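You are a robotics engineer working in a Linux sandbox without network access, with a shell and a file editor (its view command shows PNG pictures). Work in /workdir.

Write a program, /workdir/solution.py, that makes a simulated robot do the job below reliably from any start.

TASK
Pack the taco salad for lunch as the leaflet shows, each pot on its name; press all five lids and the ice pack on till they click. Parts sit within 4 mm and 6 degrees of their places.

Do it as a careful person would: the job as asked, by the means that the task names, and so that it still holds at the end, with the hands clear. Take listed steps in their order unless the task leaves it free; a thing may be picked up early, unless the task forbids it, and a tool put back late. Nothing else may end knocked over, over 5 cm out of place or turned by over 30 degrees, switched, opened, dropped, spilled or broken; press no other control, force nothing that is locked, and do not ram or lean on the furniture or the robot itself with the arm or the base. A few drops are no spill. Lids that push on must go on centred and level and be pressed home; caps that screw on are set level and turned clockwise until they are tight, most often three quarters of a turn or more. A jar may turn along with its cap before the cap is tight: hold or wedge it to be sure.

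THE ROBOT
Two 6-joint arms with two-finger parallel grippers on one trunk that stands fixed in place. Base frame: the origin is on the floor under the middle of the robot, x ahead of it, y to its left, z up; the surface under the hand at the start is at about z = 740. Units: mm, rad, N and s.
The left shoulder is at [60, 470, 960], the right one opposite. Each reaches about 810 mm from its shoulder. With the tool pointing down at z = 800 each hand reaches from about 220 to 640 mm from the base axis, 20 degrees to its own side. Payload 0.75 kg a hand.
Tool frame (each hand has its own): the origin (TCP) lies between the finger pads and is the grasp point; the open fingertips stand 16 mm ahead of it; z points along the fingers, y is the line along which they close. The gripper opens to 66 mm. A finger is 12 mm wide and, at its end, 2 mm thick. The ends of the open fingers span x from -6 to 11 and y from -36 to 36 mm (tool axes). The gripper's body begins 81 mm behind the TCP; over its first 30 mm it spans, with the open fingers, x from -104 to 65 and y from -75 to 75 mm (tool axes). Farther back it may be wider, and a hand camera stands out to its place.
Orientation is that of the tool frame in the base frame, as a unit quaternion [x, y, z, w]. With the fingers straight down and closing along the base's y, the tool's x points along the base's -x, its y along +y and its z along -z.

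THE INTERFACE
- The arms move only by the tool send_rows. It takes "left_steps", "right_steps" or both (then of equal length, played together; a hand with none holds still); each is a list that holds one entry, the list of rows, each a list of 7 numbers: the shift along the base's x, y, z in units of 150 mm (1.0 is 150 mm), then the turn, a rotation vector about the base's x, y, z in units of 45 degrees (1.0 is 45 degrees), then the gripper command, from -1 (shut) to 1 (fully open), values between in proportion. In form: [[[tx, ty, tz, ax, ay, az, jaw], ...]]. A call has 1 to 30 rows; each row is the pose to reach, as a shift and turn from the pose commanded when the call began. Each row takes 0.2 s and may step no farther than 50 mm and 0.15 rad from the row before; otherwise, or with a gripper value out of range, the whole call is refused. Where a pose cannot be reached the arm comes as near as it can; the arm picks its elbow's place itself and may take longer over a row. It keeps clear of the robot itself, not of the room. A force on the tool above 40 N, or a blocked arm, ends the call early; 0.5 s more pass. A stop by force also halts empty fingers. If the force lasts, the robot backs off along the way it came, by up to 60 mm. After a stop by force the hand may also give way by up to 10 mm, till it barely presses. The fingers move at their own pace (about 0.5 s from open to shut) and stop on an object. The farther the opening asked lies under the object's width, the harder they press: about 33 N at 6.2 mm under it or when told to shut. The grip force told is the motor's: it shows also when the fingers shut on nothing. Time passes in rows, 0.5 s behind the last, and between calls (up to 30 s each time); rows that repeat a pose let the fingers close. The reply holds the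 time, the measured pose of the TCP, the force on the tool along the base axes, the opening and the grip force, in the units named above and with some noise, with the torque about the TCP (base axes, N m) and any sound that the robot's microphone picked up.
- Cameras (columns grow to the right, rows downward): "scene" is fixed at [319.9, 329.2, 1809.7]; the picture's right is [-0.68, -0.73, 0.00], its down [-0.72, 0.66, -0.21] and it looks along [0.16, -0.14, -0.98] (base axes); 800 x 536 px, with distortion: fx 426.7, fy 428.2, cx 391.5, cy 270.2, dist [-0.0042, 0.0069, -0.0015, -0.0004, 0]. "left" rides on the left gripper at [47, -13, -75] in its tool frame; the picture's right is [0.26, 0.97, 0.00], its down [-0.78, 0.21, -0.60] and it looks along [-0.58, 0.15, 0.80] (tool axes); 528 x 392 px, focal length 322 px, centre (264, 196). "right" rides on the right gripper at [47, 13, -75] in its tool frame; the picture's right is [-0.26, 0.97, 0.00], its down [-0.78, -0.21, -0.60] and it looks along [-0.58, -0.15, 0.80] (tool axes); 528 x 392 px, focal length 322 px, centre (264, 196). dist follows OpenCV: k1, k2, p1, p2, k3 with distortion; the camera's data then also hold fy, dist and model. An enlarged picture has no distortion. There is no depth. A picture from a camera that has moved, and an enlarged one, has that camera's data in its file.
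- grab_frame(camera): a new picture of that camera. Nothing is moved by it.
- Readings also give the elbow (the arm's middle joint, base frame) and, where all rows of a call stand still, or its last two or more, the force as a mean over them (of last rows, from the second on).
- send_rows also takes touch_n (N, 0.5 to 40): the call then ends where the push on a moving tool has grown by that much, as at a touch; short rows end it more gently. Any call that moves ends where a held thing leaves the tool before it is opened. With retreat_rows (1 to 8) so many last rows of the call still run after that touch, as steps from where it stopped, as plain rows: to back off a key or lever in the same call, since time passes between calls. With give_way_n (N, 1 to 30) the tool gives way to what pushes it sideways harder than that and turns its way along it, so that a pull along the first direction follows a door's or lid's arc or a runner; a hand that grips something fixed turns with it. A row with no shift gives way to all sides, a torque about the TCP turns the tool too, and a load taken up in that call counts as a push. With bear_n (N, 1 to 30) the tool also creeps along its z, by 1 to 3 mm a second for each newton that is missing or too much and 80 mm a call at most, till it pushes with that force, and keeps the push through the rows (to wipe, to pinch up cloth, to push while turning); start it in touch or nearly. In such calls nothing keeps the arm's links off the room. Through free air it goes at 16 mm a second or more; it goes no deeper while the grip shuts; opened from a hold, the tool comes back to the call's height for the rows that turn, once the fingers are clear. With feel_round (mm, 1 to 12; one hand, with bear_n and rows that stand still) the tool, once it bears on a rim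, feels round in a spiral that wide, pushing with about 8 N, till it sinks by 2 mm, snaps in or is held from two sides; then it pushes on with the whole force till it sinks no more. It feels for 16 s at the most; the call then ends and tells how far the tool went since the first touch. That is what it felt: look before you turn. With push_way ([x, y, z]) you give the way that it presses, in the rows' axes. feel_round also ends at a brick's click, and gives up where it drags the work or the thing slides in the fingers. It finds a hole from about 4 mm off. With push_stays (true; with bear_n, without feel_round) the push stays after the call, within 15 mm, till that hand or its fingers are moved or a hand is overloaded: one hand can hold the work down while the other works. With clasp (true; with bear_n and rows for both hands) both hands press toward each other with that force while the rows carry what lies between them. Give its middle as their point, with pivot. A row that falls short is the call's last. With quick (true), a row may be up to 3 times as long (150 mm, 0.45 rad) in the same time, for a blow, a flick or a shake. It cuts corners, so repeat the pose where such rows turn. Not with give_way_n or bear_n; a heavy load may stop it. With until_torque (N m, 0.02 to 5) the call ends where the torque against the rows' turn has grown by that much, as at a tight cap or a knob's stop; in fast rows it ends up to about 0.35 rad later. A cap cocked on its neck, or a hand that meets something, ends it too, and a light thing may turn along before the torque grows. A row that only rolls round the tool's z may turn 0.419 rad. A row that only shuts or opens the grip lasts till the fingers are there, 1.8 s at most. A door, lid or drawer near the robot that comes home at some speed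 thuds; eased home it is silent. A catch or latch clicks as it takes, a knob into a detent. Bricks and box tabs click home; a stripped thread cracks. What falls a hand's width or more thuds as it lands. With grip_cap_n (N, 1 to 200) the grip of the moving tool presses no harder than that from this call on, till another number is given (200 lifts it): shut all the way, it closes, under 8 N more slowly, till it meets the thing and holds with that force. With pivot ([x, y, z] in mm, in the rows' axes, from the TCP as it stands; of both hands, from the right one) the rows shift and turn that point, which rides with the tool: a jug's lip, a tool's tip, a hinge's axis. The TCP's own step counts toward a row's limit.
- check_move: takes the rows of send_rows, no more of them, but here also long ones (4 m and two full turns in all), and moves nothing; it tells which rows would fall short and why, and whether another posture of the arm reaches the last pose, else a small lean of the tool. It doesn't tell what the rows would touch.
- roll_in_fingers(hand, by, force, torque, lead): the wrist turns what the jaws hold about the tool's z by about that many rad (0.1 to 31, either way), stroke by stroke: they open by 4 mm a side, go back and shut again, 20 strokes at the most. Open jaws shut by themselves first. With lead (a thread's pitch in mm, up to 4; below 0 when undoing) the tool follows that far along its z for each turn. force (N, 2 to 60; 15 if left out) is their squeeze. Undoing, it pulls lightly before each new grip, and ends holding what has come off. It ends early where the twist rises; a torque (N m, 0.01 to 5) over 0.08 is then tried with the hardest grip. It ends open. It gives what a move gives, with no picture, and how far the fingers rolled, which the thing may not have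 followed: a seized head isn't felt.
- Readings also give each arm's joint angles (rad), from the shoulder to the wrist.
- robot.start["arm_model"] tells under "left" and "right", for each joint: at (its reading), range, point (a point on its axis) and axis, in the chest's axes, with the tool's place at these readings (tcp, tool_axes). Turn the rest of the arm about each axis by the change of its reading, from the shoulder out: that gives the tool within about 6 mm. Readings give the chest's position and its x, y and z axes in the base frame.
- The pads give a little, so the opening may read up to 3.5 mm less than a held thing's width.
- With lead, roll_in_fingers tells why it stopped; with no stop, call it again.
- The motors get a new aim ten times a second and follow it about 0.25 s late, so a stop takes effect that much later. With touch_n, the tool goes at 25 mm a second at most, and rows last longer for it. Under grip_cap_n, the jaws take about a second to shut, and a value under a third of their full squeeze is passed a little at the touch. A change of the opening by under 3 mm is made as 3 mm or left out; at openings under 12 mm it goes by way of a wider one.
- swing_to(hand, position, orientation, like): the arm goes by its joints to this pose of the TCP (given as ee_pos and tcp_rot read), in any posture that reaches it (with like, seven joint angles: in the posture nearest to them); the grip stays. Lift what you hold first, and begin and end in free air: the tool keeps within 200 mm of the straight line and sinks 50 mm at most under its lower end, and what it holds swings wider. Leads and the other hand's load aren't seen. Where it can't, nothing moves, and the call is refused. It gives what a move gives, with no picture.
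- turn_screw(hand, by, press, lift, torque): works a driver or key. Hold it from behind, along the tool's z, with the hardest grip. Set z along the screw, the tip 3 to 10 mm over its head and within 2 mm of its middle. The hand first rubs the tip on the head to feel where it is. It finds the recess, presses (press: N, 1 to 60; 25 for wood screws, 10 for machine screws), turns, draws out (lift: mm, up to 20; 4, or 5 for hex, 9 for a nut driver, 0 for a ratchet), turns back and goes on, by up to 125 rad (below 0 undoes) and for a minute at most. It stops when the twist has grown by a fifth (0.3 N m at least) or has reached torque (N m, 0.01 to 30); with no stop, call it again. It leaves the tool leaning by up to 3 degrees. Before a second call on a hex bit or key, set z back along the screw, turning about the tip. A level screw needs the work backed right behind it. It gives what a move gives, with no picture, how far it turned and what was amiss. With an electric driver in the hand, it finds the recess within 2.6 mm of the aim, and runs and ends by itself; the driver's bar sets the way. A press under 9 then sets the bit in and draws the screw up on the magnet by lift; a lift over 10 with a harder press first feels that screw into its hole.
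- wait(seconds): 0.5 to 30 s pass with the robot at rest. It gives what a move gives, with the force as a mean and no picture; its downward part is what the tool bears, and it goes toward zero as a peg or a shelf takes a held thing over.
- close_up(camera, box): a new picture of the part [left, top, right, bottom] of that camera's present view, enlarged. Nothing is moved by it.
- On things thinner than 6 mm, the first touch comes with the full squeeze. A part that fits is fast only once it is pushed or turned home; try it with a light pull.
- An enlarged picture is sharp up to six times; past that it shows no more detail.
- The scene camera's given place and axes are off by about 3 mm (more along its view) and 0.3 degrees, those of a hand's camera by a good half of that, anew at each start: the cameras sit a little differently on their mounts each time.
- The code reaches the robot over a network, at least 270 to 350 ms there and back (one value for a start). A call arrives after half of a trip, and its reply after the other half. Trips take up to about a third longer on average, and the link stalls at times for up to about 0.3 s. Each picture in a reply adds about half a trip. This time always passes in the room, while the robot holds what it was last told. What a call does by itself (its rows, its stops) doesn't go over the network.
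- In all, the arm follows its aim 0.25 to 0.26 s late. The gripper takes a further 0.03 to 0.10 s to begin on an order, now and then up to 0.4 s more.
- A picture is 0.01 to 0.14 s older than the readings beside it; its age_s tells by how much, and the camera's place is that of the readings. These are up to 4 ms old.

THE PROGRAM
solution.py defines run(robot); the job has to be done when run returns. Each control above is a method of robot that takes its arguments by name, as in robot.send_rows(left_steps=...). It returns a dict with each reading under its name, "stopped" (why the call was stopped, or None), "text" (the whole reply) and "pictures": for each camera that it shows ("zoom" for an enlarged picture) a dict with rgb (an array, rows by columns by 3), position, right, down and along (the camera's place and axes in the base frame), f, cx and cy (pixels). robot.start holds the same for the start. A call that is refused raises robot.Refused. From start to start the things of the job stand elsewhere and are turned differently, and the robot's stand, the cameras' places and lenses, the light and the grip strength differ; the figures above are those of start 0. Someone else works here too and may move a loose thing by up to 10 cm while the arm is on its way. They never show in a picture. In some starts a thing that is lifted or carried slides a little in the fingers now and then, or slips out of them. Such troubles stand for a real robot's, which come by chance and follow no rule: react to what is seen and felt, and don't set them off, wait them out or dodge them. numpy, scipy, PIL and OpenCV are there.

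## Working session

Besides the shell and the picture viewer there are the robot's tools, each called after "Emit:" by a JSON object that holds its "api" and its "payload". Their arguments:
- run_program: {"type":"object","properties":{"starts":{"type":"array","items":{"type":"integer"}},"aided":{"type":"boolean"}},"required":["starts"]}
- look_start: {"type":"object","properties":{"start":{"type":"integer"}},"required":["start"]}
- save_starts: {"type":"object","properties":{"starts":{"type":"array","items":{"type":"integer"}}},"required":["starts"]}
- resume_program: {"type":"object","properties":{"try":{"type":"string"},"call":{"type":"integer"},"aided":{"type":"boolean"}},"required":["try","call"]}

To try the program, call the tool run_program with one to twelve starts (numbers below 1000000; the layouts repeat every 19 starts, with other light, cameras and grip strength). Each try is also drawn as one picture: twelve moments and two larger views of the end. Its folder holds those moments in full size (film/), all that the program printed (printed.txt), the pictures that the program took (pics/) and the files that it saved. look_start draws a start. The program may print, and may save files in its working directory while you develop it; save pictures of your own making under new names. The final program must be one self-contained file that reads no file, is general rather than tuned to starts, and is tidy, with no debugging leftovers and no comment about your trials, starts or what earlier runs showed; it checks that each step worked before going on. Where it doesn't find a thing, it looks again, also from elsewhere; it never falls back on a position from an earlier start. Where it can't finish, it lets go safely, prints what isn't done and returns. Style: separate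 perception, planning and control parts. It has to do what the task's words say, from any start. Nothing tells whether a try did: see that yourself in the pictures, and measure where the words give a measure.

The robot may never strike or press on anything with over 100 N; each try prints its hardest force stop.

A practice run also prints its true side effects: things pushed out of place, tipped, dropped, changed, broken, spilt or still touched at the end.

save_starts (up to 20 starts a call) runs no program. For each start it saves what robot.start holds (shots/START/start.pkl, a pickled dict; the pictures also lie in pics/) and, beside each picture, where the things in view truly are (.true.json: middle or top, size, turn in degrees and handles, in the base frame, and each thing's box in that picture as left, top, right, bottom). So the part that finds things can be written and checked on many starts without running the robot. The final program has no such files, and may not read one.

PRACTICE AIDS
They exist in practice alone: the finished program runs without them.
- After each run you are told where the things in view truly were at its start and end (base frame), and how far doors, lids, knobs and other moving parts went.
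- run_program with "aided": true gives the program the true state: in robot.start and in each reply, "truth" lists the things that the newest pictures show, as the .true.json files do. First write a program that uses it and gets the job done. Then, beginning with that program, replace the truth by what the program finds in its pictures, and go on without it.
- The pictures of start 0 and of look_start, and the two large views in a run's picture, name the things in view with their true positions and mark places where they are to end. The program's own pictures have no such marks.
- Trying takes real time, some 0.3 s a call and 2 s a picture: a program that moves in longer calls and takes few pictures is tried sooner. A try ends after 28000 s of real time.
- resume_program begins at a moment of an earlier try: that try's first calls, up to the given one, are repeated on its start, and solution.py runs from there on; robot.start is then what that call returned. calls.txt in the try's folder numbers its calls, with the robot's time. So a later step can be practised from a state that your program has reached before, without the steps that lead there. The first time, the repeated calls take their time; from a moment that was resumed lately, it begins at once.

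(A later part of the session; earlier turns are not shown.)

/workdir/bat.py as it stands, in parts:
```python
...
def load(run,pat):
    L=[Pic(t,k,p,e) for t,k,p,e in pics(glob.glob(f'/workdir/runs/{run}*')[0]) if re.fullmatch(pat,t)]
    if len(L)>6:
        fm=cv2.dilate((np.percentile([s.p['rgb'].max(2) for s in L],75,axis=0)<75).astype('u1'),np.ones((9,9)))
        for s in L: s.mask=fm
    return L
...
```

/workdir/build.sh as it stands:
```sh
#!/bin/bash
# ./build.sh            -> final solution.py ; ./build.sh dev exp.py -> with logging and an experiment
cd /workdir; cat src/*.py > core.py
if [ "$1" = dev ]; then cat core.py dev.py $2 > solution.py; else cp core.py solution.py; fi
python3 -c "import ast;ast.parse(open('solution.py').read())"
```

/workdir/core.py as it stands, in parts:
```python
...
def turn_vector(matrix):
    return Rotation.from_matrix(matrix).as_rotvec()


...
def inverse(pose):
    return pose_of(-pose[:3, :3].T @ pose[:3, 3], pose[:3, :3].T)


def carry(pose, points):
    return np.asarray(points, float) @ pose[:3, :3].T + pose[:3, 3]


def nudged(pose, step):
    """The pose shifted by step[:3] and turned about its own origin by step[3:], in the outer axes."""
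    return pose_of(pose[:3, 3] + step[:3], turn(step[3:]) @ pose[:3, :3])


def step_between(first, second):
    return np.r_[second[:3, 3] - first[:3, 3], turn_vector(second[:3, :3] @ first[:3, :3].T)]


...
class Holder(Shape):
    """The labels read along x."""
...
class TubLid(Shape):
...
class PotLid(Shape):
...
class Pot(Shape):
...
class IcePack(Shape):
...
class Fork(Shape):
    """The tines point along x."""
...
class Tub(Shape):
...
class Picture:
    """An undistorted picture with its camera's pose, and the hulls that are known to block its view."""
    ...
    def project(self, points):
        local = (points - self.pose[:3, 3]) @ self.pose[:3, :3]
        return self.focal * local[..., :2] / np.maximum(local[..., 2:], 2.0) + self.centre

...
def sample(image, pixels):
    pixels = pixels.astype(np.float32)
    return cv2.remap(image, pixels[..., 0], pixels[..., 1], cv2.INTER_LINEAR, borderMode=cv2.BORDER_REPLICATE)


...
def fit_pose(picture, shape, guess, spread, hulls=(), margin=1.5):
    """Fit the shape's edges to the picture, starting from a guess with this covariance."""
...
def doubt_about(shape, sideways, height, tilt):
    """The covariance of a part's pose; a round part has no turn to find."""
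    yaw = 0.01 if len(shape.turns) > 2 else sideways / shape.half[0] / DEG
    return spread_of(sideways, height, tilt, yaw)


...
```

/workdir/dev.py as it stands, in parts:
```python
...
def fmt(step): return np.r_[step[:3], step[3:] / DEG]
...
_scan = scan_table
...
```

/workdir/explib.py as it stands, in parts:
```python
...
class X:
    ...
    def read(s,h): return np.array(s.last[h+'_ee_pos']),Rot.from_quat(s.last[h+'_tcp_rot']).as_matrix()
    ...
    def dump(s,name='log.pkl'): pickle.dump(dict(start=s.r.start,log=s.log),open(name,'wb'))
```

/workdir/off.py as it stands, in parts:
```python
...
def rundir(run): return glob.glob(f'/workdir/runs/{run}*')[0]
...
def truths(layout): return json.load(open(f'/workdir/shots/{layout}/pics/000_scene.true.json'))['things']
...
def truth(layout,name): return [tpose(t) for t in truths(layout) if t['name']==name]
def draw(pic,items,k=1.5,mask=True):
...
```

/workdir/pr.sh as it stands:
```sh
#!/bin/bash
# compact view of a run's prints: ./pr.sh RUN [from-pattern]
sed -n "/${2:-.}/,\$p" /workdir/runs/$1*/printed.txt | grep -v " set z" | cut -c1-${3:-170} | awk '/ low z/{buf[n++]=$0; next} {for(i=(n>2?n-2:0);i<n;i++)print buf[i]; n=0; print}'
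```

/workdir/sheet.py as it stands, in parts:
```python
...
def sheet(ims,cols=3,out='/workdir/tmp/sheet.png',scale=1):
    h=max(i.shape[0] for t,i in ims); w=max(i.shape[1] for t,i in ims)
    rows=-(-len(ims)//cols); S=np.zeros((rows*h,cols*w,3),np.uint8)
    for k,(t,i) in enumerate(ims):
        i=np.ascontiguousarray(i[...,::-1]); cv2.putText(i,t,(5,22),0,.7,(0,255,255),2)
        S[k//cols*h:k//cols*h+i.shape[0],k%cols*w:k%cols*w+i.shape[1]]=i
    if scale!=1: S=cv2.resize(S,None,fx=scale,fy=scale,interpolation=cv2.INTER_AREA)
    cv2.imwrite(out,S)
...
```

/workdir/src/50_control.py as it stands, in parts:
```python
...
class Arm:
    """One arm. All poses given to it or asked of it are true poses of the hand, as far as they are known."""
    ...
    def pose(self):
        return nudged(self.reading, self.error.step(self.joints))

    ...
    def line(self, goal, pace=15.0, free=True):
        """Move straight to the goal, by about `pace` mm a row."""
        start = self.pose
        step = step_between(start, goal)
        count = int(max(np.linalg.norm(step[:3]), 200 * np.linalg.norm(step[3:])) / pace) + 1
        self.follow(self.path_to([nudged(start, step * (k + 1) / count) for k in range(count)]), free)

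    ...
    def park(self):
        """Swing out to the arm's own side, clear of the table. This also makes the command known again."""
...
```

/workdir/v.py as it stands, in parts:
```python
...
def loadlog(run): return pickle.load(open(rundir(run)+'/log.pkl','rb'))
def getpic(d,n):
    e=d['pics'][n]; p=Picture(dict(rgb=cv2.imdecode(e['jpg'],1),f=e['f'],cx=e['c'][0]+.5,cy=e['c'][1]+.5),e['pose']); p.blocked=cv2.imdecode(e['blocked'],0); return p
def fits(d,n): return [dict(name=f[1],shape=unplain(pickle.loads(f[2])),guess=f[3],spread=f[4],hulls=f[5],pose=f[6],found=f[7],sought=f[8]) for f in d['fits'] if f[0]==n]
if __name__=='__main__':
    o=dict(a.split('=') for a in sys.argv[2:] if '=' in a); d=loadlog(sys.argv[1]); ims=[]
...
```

```bash
cd /workdir && ./pr.sh 014 | head -95
```

```text
CHECKPOINT 273
#273 t 0 PLAN fork [312.0 -163.0 746.5 yaw -87.0 tilt 0.0] right cost 2.6 lean 12 pt (-8, 0, 7) head 93 stop False cpu 0.0
   #276 fit Fork 85/87 [-0.45 -2.72  0.88  0.    0.01 -0.18]
   #276 fit Fork 87/87 [-0.52 -2.44 -0.63 -2.25  1.56 -0.27]
   #279 fit Fork 57/57 [-2.87 -1.96 -2.72 -0.03  0.01  0.14]
   #279 fit Fork 58/58 [-2.97 -0.9  -2.13 -1.46 -0.17  0.01]
  #284 r low z 763.6 err [-1.11 -1.33 -1.91 -0.45  0.26 -0.03] F [-1.1 -0.5 -0.2]
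  #285 r low z 764.1 err [ 0.69  0.27  0.5  -0.04 -0.3  -0.02] F [ 1.2  0.6 -0.5]
  #286 r shut -> 11.2
   #288 fit Fork 17/17 [ 0.5   0.03 -0.86  0.04 -0.48  0.38]
  #289 r low z 829.8 err [-0.92  2.02  1.84  0.06 -0.29  0.31] F [-0.6 -0.3 -1.8]
   #292 fit Fork 16/16 [-0.1  -0.    0.1  -0.12  0.05 -0.05]
   #292 fit GHolder6 99/120 [-2.68 -4.18  2.56  0.12 -0.1   0.66]
   #295 fit Fork 17/17 [ 0.04  0.   -0.18 -0.17 -0.11 -0.08]
   #295 fit GHolder6 61/66 [ 0.91 -0.13 -1.09 -0.04 -0.02 -0.59]
  #301 r low z 827.4 err [ 0.77  0.1   1.7   0.09 -0.06  0.07] F [-3.2 -4.5 -0.1]
  #302 r low z 826.4 err [ 1.97  1.6   4.99  0.65 -0.46 -0.01] F [ 2.5  3.8  5.4]
LEFT fork 7.11
  #305 r low z 864.3 err [ 0.51  1.09  0.5   0.05 -0.04 -0.03] F [ 0.3  1.3 -0.5]
   #309 fit GHolder7 312/400 [ 0.47  0.95  0.87 -0.1  -0.3  -0.4 ]
   #310 fit GFork1 66/88 [-1.02 -1.36  0.09  0.01  0.02  0.44]
   #310 fit GFork1 60/88 [-1.35 -0.84 -0.6  -0.38  5.36  0.71]
SEAT fork [ 1.09  0.47  7.1   0.11  0.31  0.43]
TRUE [('salad tub', [341.0, 43.0, 785.0], -89.0, 0, [740.0, 830.0]), ('pot holder', [341.0, 44.0, 793.0], -89.0, 0, [774.0, 812.0]), ('travel fork', [341.0, 49.0, 813.0],
CHECKPOINT 314
#314 t 623 PLAN tub lid [562.0 -204.0 739.5 yaw -93.0 tilt 0.0] right cost 0.6 lean 12 pt (0, 0, 17) head 87 stop False cpu 0.0
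   #317 fit Tub 97/97 [ 2.65 -6.62 -0.44 -0.12  0.04 -0.28]
   #319 fit TubLid 138/147 [-1.9   2.07 -2.55 -0.07 -0.01 -0.03]
   #319 fit TubLid 138/147 [-1.91  2.06 -2.54 -0.09 -0.04 -0.04]
   #322 fit TubLid 112/113 [-1.15  0.83 -1.17 -0.08 -0.06 -0.08]
   #322 fit TubLid 112/113 [-1.14  0.89 -1.18 -0.03 -0.06 -0.09]
  #325 r low z 773.3 err [ 1.61  0.21  5.29  0.21 -0.45  0.26] F [-6.1 -2.1  0.4]
the fingers came down on something by the tub lid
  #326 r low z 816.5 err [-0.93  0.56  3.22  0.11 -0.1   0.14] F [-1.3 -1.6 -1.6]
#331 t 661 PLAN tub lid [562.0 -204.0 739.5 yaw -93.0 tilt 0.0] right cost 0.6 lean 12 pt (0, 0, 17) head 87 stop False cpu 0.0
   #334 fit Tub 97/97 [ 1.98 -3.92 -4.01 -0.12 -0.03 -0.78]
   #336 fit TubLid 133/143 [-2.21  2.23 -2.01 -0.06 -0.   -0.01]
   #336 fit TubLid 133/143 [-2.21  2.23 -2.   -0.07 -0.   -0.01]
   #339 fit TubLid 108/111 [-1.    0.79 -1.35 -0.04 -0.03 -0.04]
   #339 fit TubLid 110/111 [-1.12  0.52 -1.1  -0.03  0.03 -0.03]
  #343 r low z 765.6 err [-0.57 -0.21 -1.4  -0.07  0.11  0.06] F [-3.8 -1.7 -0.9]
  #344 r low z 766.8 err [ 0.63  0.4   0.71  0.09 -0.05  0.05] F [ 4.1  2.1 -0.1]
  #345 r shut -> 52.6
   #347 fit TubLid 95/98 [ 1.09  0.28 -0.38 -0.06  0.03 -0.2 ]
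  #348 r low z 823.1 err [ 0.75  0.16 -3.69 -0.2   0.1  -0.08] F [ 7.2  2.7 -2.7]
   #351 fit TubLid 97/98 [-0.04 -0.06  0.06 -0.04  0.01 -0.02]
   #354 fit TubLid 97/98 [ 0.   -0.02 -0.01  0.01  0.03  0.  ]
  #360 r low z 847.4 err [-0.8   0.93  1.89  0.22 -0.17  0.04] F [ 0.8  2.5 -0.5]
  #361 r low z 846.7 err [-0.7   1.43  5.3   0.86 -0.16 -0.17] F [ 2.8  4.7  4.9]
LEFT tub lid -0.41
  #363 r push 4 off [-1.3   0.53 -0.21  0.38 -0.15 -0.14] F [-0.98 -1.17  3.35] w 52.6 dq [-1. -2. -4. -1.  6. -2.]
  #364 r push 8 off [-1.3   0.43 -0.31  0.3  -0.2  -0.3 ] F [ 0.66  1.74  7.61] w 52.6 dq [-2.  5. -1.  1.  7. -6.]
  #365 r push 0 off [-1.3   0.43 -0.21  0.38 -0.15 -0.14] F [-1.65 -2.68  1.93] w 52.6 dq [-1. -8. -9. -1.  6. -2.]
   #369 fit TubLid 142/143 [ 1.19 -1.47  1.73 -0.06 -0.02  0.08]
   #370 fit TubLid 142/143 [-0.04 -0.12 -0.01 -0.09 -0.02 -0.  ]
   #370 fit TubLid 142/143 [-0.07 -0.14  0.03 -0.06 -0.04 -0.02]
SEAT tub lid [-1.26  0.5  -0.22  0.35 -0.15 -0.15]
   #376 fit TubLid 169/170 [-2.14 -1.07  2.22  0.24  0.36  0.42]
  #378 l shut -> 0.0
  #383 l low z 848.0 err [ 0.77 -0.41 -0.2   0.35 -0.04 -0.01] F [-0.7  1.4  0.7]
  #384 l low z 847.8 err [ 1.17 -1.71  3.28 -0.34 -0.3   0.01] F [-1.8  2.1  0.3]
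  #385 l push 8 off [ 1.07 -1.51  0.08 -0.28 -0.2   0.01] F [-0.55  0.63  9.71] w 0.0 dq [-0.  7.  0.  1.  7. -1.]
  #386 l push 13 off [ 0.97 -1.01 -0.02 -0.17  0.    0.  ] F [-0.88  1.42 15.27] w 0.0 dq [ 1. 14.  7. -0.  2.  1.]
  #387 l push 17 off [ 1.07 -1.01 -0.12 -0.17  0.    0.  ] F [ 0.58 -1.05 17.93] w 0.0 dq [  1.  19.  11.   0.   2.   2.]
   #388 TEXT heard: snap
  #388 l push 21 off [ 0.77 -0.81 -0.91 -0.06 -0.06  0.01] F [ 0.49 -0.89 21.98] w 0.0 dq [ 0. 25. 13.  3.  4. -0.]
  #389 l push 1 off [ 0.67 -0.91 -0.82 -0.02 -0.22 -0.05] F [ 0.4  -0.11  6.18] w 0.0 dq [-1. -3. -6.  4.  3. -2.]
PRESSED True
TRUE [('tub lid', [341.0, 43.0, 833.0], -90.0, 0, [821.0, 844.0])]
CHECKPOINT 395
#395 t 788 PLAN ice pack [321.0 -309.0 746.5 yaw -87.0 tilt 0.0] right cost 1.3 lean 12 pt (0, 0, 15) head 93 stop False cpu 0.0
   #397 fit IcePack 90/90 [-1.91  0.92 -1.72  0.16  0.03 -0.16]
   #397 fit IcePack 90/90 [-2.04  1.24 -2.    0.84  0.53 -0.11]
   #400 fit IcePack 67/67 [-2.01  1.68 -0.33 -0.03  0.   -0.05]
   #400 fit IcePack 67/67 [-2.02  1.72 -0.32 -0.25  0.02 -0.06]
  #403 r low z 774.1 err [-0.48 -0.46  0.79  0.23  0.    0.13] F [ 0.4 -0.2  0.5]
  #404 r low z 771.8 err [-0.18 -0.27  0.92  0.27 -0.09  0.11] F [-0.8 -0.1 -0.9]
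  #405 r shut -> 45.2
   #407 fit IcePack 54/54 [-0.16  1.54  0.84 -0.01  0.04  0.23]
  #408 r low z 841.6 err [ 0.83 -1.45  0.87  0.14 -0.02 -0.14] F [ 3.3  0.4 -3.3]
   #411 fit IcePack 52/52 [ 0.04 -0.48  0.56  0.21 -0.07 -0.1 ]
   #411 fit TubLid 90/90 [ 0.39  1.99 -3.63 -0.03  0.04 -0.62]
   #413 fit IcePack 52/52 [ 0.04 -0.38  0.22 -0.6  -0.06  0.01]
   #413 fit TubLid 21/21 [-0.19  0.07 -0.73  0.02  0.02 -0.12]
  #418 r low z 861.6 err [-0.12  0.53  2.7   0.09 -0.02 -0.17] F [-0.2  0.4  3.7]
  #419 r low z 859.2 err [ 0.08  0.63  3.6   0.32 -0.11 -0.22] F [-0.8 -2.2  2.2]
LEFT ice pack 6.15
  #421 r push 4 off [ 0.08  0.43  6.15  0.32 -0.11 -0.22] F [ 1.4   2.24  8.57] w 45.2 dq [ 0. -1. -3. -0.  7. -1.]
  #422 r push 8 off [-0.02  0.33  6.15  0.32 -0.11 -0.22] F [ 0.04 -0.05  7.98] w 45.2 dq [ 0.  6. -0. -1.  8. -1.]
  #423 r push 0 off [-0.02  0.43  6.05  0.32 -0.11 -0.22] F [-1.5  -2.65  2.42] w 45.2 dq [ 0. -8. -8.  0.  6. -1.]
   #428 fit TubLid 117/142 [ 1.73  0.38  1.14 -0.06  0.09  0.02]
   #429 fit GIcePack1 90/90 [-0.08 -1.17  1.04  0.13  0.   -0.12]
   #429 fit GIcePack1 90/90 [ 0.04 -0.41  0.04  0.84 -0.15 -0.07]
SEAT ice pack [-0.04 -0.59  7.1   0.19 -0.09 -0.34]
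   #435 fit GIcePack1 90/90 [-3.01  0.13  1.7   0.1   0.02  0.56]
```

```bash
cd /workdir
grep TRUE runs/014*/printed.txt | head -1; ./r v.py 014 279 292 295 310 k=1.4 cols=2; ls runs/014*/pics | grep png | head -12 | tr '\n' ' '
```

```text
TRUE [('salad tub', [341.0, 43.0, 785.0], -89.0, 0, [740.0, 830.0]), ('pot holder', [341.0, 44.0, 793.0], -89.0, 0, [774.0, 812.0]), ('travel fork', [341.0, 49.0, 813.0], -89.0, 43, [802.0, 825.0])]
317_right.png 320_right.png 323_right.png 333_right.png 337_right.png 340_right.png 348_right.png 355_right.png 356_right.png 360_scene.png 363_right.png 365_right.png 
```

View /workdir/tmp/sheet.png

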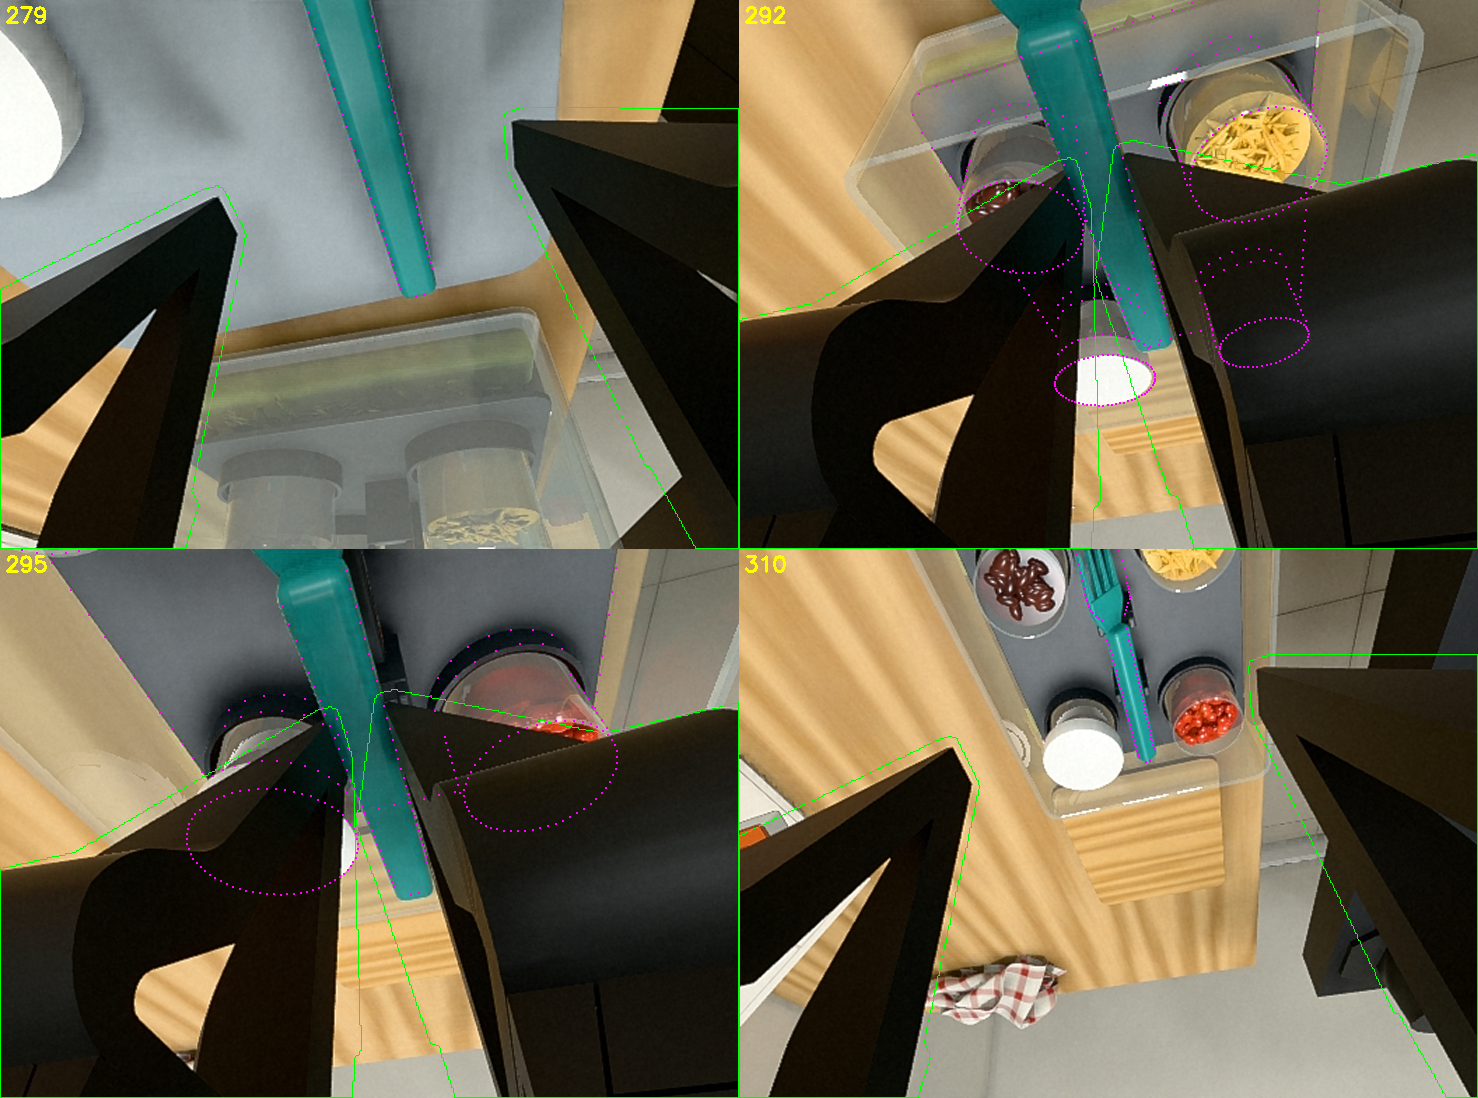

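```bash
cd /workdir && cat > tmp/a.py <<'EOF'
from v import *
import glob
d=loadlog('014')
for n in sorted(d['pics']):
    st=d['pics'][n]['state']
    if st and st['load']:
        p=getpic(d,n); hand=p.pose@inverse(st['mount'])
        f=fits(d,n)[0]; h=inverse(hand)@f['pose']
        print(n,st['load'],'origin in tool',h[:3,3],'y axis',h[:3,1],'z axis',h[:3,2],f['found'],f['sought'])
p=getpic(d,310); a=cv2.resize(p.rgb[0:170,190:360],None,fx=4,fy=4,interpolation=cv2.INTER_CUBIC)
b=cv2.imread(rundir('014')+'/pics/348_right.png')[...,::-1]; b=cv2.resize(b[0:170,160:330],None,fx=4,fy=4,interpolation=cv2.INTER_CUBIC)
g=lambda im:(255*(im/255.)**.6).astype(np.uint8)
sheet([('310',g(a)),('303',g(b))],2)
EOF
./r tmp/a.py; ./pr.sh 014 | head -0; sed -n '/#295/,/LEFT fork/p' runs/014*/printed.txt | cut -c1-150
```

```text
288 fork origin in tool [13.15 -0.27 18.15] y axis [-0.01 -1.   -0.01] z axis [-0.21  0.01 -0.98] 17 17
292 fork origin in tool [13.13 -0.17 18.05] y axis [-0.   -1.   -0.01] z axis [-0.21  0.01 -0.98] 16 16
295 fork origin in tool [13.17 -0.21 18.23] y axis [-0.   -1.   -0.01] z axis [-0.21  0.01 -0.98] 17 17
347 tub lid origin in tool [ 6.99 -0.64 29.7 ] y axis [ 0. -1.  0.] z axis [-0.21 -0.   -0.98] 95 98
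351 tub lid origin in tool [ 7.03 -0.59 29.62] y axis [ 0. -1.  0.] z axis [-0.21 -0.   -0.98] 97 98
354 tub lid origin in tool [ 7.05 -0.59 29.63] y axis [ 0. -1.  0.] z axis [-0.21 -0.   -0.98] 97 98
407 ice pack origin in tool [ 5.42 -0.15 26.15] y axis [-0. -1.  0.] z axis [-0.21 -0.   -0.98] 54 54
411 ice pack origin in tool [ 5.77 -0.18 25.5 ] y axis [-0. -1.  0.] z axis [-0.21 -0.   -0.98] 52 52
413 ice pack origin in tool [ 6.09 -0.22 25.2 ] y axis [-0. -1.  0.] z axis [-0.22 -0.   -0.98] 52 52
   #295 fit Fork 17/17 [ 0.04  0.   -0.18 -0.17 -0.11 -0.08]
   #295 fit GHolder6 61/66 [ 0.91 -0.13 -1.09 -0.04 -0.02 -0.59]
  #296 r set z 837.3 err [ 0.77  1.32 -0.99 -0.07  0.01 -0.07] F [-0.4 -1.7 -0.3]
  #297 r set z 833.7 err [ 0.07  0.12 -4.59 -0.08  0.02 -0.28] F [ 2.4  4.7 -1.1]
  #298 r set z 838.3 err [ 0.18  0.52  0.01  0.02 -0.11  0.14] F [ 1.5  0.7 -0.8]
  #299 r set z 838.4 err [-0.63  1.02  0.12  0.26  0.15 -0.01] F [ 3.1  5.4 -1.6]
  #300 r low z 831.7 err [ 0.68  0.21 -0.71  0.09 -0.05  0.1 ] F [ 2.6  4.  -0.2]
  #301 r low z 827.4 err [ 0.77  0.1   1.7   0.09 -0.06  0.07] F [-3.2 -4.5 -0.1]
  #302 r low z 826.4 err [ 1.97  1.6   4.99  0.65 -0.46 -0.01] F [ 2.5  3.8  5.4]
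LEFT fork 7.11
```

View /workdir/tmp/sheet.png

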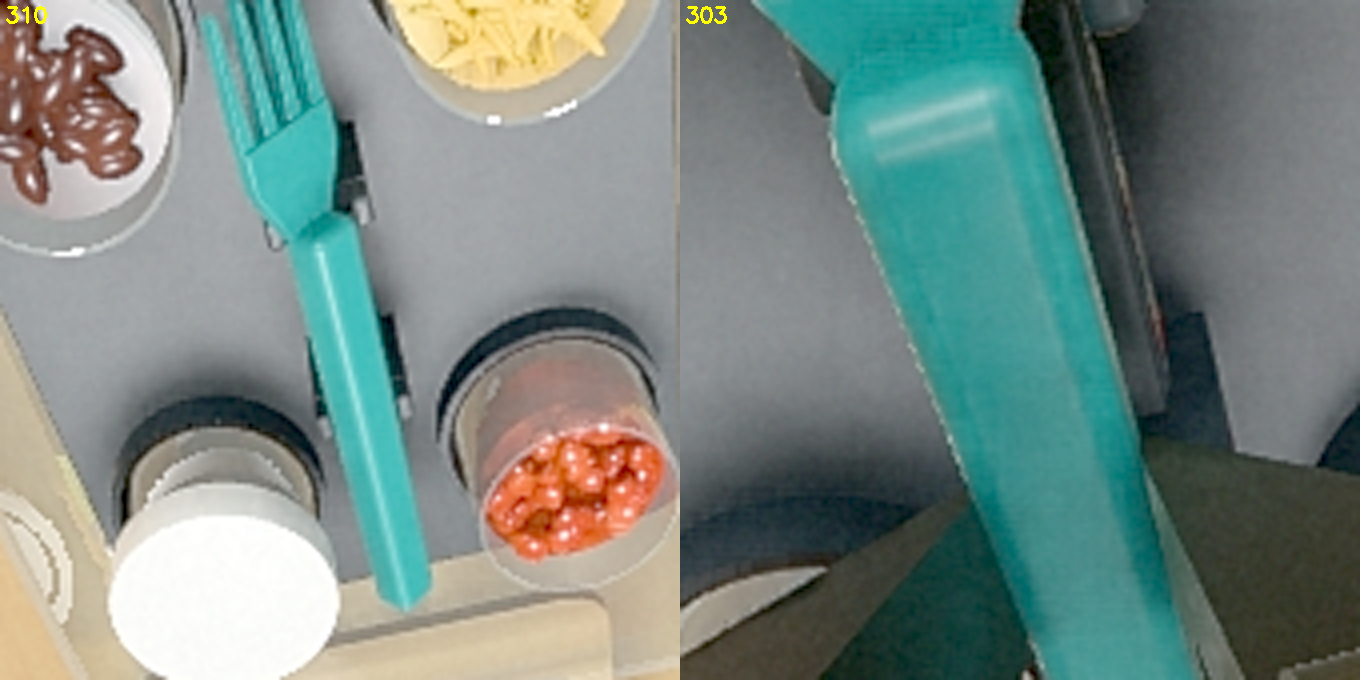

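```bash
cd /workdir && cat > tmp/a.py <<'EOF'
from v import *
d=loadlog('014')
ims=[]
for n,pose in ((276,None),(310,None)):
    p=getpic(d,n); f=fits(d,n)[0]; P=f['pose']
    # rectified top view in the fork's frame at z=3 and z=11
    for z in (3,9):
        x,y=np.meshgrid(np.arange(-85,85,.125),np.arange(18,-18,-.125)); W=carry(P,np.dstack([x,y,np.full_like(x,z)]))
        im=sample(p.rgb,p.project(W)).copy()
        for t in range(-80,81,10):
            c=int((t+85)*8); cv2.line(im,(c,0),(c,25),(255,0,0),1); cv2.putText(im,str(t),(c-12,45),0,.5,(255,0,0),1)
        ims.append((f'{n} z{z}',im))
sheet(ims[:2],1)
print([ (t['centre'],t['size']) for t in truths(16) if 'fork' in t['name']])
EOF
./r tmp/a.py
```

```text
[([312.0, -163.0, 752.0], [136.0, 22.0, 11.0])]
```

View /workdir/tmp/sheet.png

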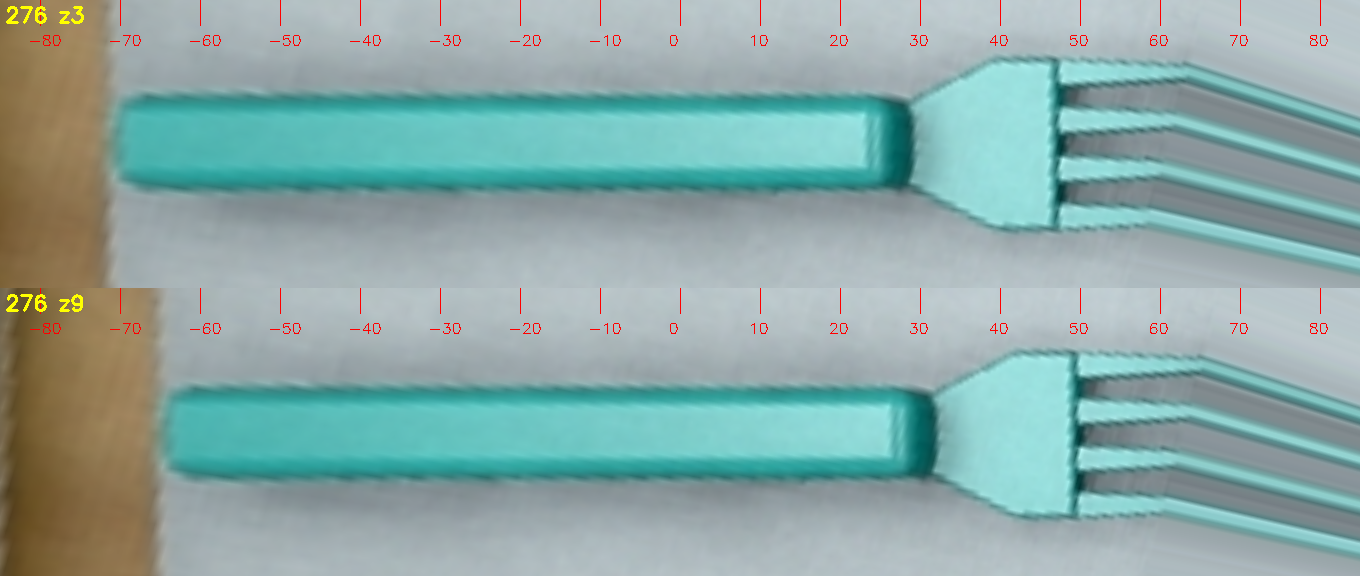

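```bash
cd /workdir && cat >> v.py <<'EOF'
EOF
python3 - <<'EOF'
s=open('/workdir/v.py').read()
s=s.replace("if __name__","""def loadscan(path):
    e=pickle.load(open(path,'rb')); p=Picture(dict(rgb=cv2.imdecode(e['png'],1),f=e['f'],cx=e['c'][0]+.5,cy=e['c'][1]+.5),e['pose']); p.blocked=cv2.imdecode(e['blocked'],0); return p
if __name__""")
open('/workdir/v.py','w').write(s)
EOF
cat > tmp/a.py <<'EOF'
from v import *
p=loadscan(rundir('009')+'/scan0012.pkl')
offs=[]
for name,sh in (('pot lid',PotLid()),('ice pack',IcePack()),('travel fork',Fork()),('tub lid',TubLid()),('pot holder',Holder()),('salad tub',Tub()),('tomato pot',Pot()),('cheese pot',Pot()),('bean pot',Pot())):
    for T in truth(16,name):
        f=fit_pose(p,sh,T,doubt_about(sh,5,.1,.05)); print(name,f.found,f.sought,fmt(step_between(T,f.pose)))
        if name in('pot lid','ice pack'): offs.append(step_between(T,f.pose))
P=nudged(truth(16,'travel fork')[0],np.mean(offs,0)*[1,1,0,0,0,0]); ims=[]
for z in (3,9):
    x,y=np.meshgrid(np.arange(-85,85,.125),np.arange(18,-18,-.125)); W=carry(P,np.dstack([x,y,np.full_like(x,z)]))
    im=sample(p.rgb,p.project(W)).copy()
    for t in range(-80,81,10):
        c=int((t+85)*8); cv2.line(im,(c,0),(c,25),(255,0,0),1); cv2.putText(im,str(t),(c-12,45),0,.5,(255,0,0),1)
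    ims.append((f'z{z}',im))
sheet(ims,1); cv2.imwrite('tmp/scan.png',p.rgb[...,::-1])
EOF
./r tmp/a.py
```

```text
pot lid 68 68 [-2.73  4.46 -0.    0.    0.    0.  ]
pot lid 71 71 [-2.09  4.79 -0.    0.    0.    0.  ]
pot lid 76 76 [-1.44  5.09 -0.    0.    0.    0.  ]
pot lid 78 78 [-1.61  4.92 -0.01  0.    0.    0.  ]
ice pack 57 90 [-0.3   4.12  0.   -0.   -0.    0.56]
travel fork 90 90 [-1.84  4.48 -0.    0.    0.    0.64]
tub lid 306 315 [-2.62  4.87 -0.03  0.01  0.03  0.53]
pot holder 257 257 [-4.22  4.71 -0.02 -0.01  0.02  0.13]
salad tub 146 146 [-3.06  4.06 -0.02 -0.   -0.02  0.21]
tomato pot 59 99 [-3.61  3.83 -0.    0.   -0.   -0.  ]
cheese pot 87 98 [-3.35  3.97 -0.    0.   -0.   -0.  ]
bean pot 72 99 [-3.57  3.57 -0.    0.01 -0.    0.  ]
```

View /workdir/tmp/sheet.png

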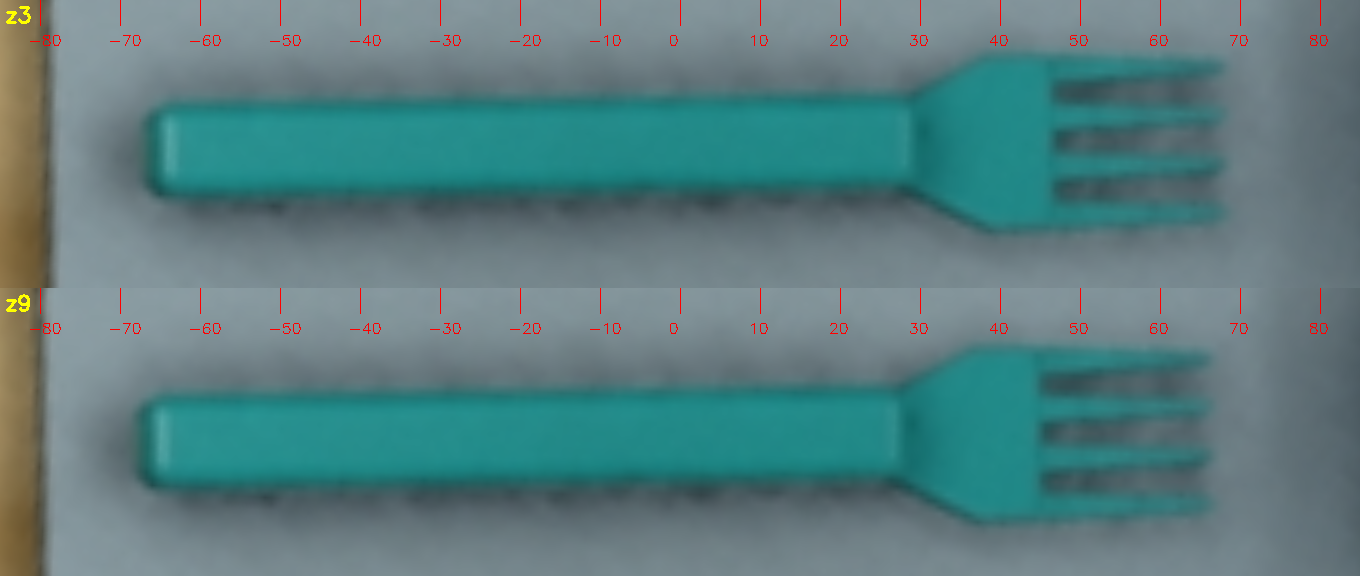

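View /workdir/tmp/scan.png

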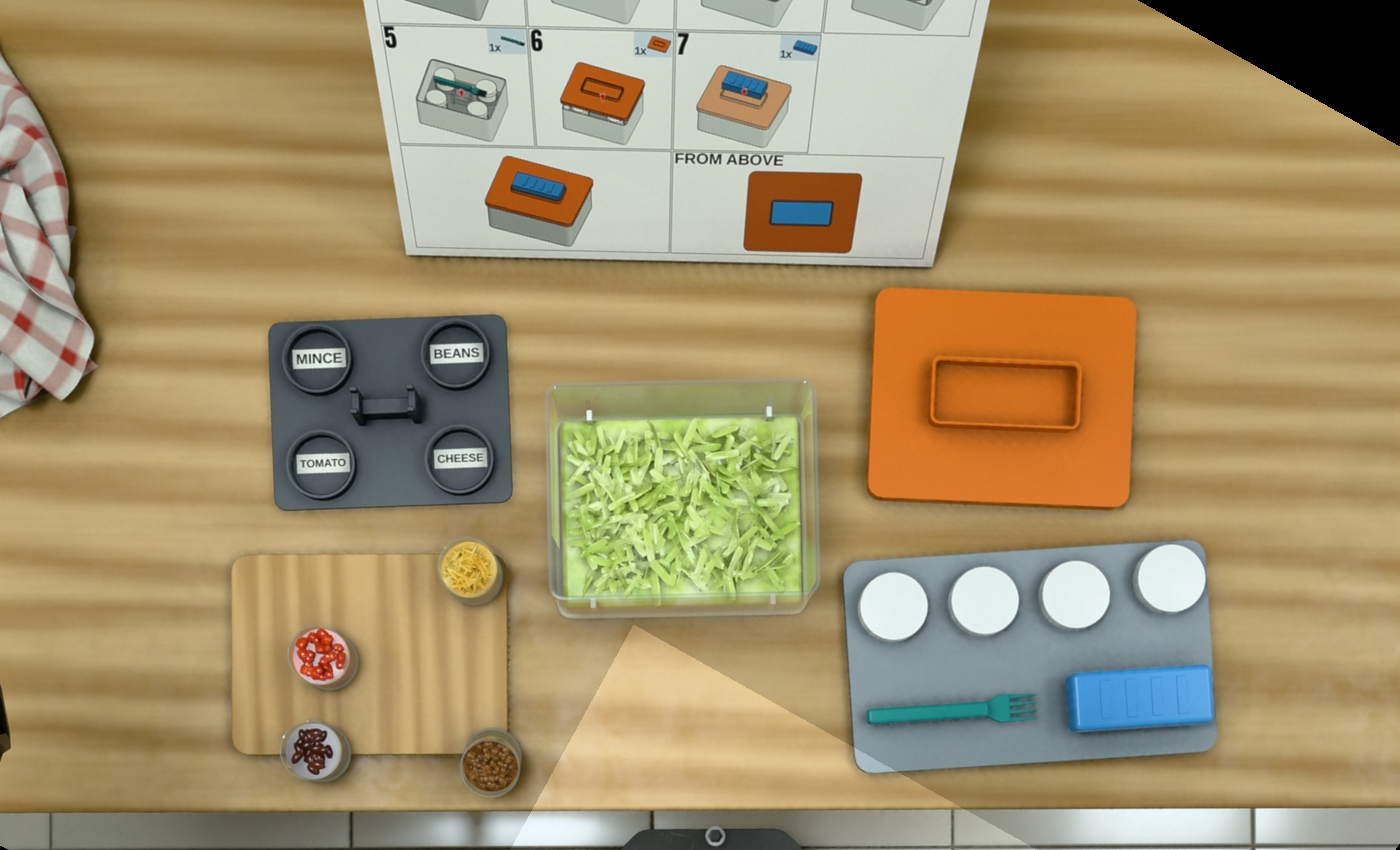

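```bash
cd /workdir && cat > tmp/a.py <<'EOF'
from v import *
d=loadlog('014'); ims=[]
for n,box in ((279,(250,150,350,230)),(276,None)):
    p=getpic(d,n); F=fits(d,n)
    for f in F: print(n,fmt(np.r_[f['guess'][:3,3],0,0,0]),fmt(np.r_[f['pose'][:3,3],turn_vector(f['pose'][:3,:3])]),carry(inverse(f['pose']),p.pose[:3,3]))
    f=F[0]; u=p.project(carry(f['pose'],[-66,0,8])).astype(int); k=7
    im=draw(p,[(f['shape'],f['pose'])],k,False); ims.append((str(n),im[max(u[1]-35,0)*k:(u[1]+25)*k,(u[0]-35)*k:(u[0]+35)*k].copy()))
    for nm,sh in(('pot lid',PotLid()),('ice pack',IcePack()),('tub lid',TubLid())):
        for T in truth(16,nm):
            g=fit_pose(p,sh,T,doubt_about(sh,5,4,.2))
            if g.support>.6: print('   ',nm,g.found,g.sought,fmt(step_between(T,g.pose)))
sheet(ims,2)
EOF
./r tmp/a.py
```

```text
279 [ 311.55 -165.72  747.38    0.      0.      0.  ] [ 308.68 -167.68  744.66   -0.03   -0.02  -87.04] [ 47.75  -8.2  100.76]
279 [ 311.55 -165.72  747.38    0.      0.      0.  ] [ 308.58 -166.62  745.25   -1.05   -1.23  -87.17] [51.32 -7.88 98.94]
    pot lid 24 26 [-2.97 -3.65 -4.52 -0.01  0.02 -0.  ]
276 [ 312.  -163.   746.5    0.     0.     0. ] [ 311.55 -165.72  747.38   -0.01    0.01  -87.18] [120.54  -9.85 191.17]
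276 [ 312.  -163.   746.5    0.     0.     0. ] [ 311.48 -165.44  745.87   -2.98   -0.46  -87.25] [128.03 -15.12 187.61]
    pot lid 75 79 [-0.43 -3.11 -4.15  0.   -0.01  0.  ]
    pot lid 20 20 [-2.5  -4.01 -1.54 -0.   -0.    0.  ]
    tub lid 35 35 [-1.25  0.54 -2.24 -0.   -0.02 -0.2 ]
```

View /workdir/tmp/sheet.png

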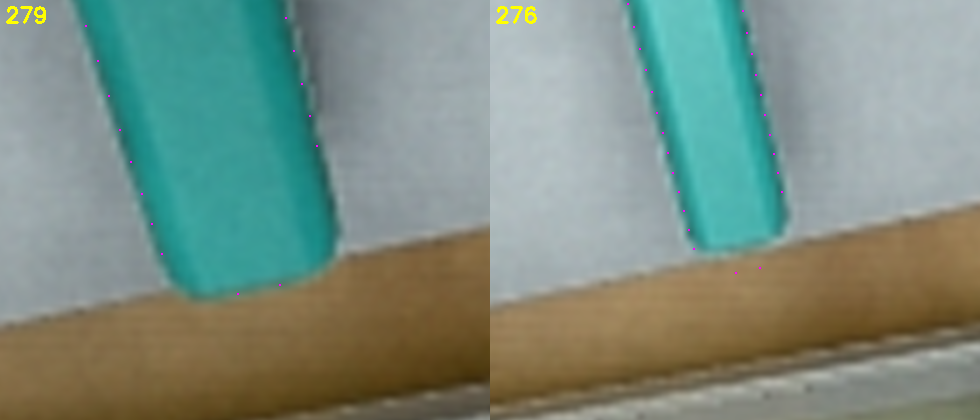

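```bash
cd /workdir
cat > exp2.py <<'EOF'
def run(robot):
    arms=[Arm(robot,s) for s in('left','right')]
    for a in arms: a.park()
    shots=[]
    class R:
        def grab_frame(s,**k): r=robot.grab_frame(**k); s.truth=r.get('truth'); shots.append(r['pictures']['scene']); return r
        def close_up(s,**k): r=robot.close_up(**k); shots.append(r['pictures']['zoom']); return r
    r=R(); _scan(r)
    for s in shots: s['rgb']=cv2.imencode('.png',np.asarray(s['rgb']))[1]
    pickle.dump(dict(shots=shots,truth=r.truth,start={k:v for k,v in robot.start.items() if k!='pictures'}),open('scan.pkl','wb'))
EOF
./build.sh dev exp2.py
```

```text
(no output)
```

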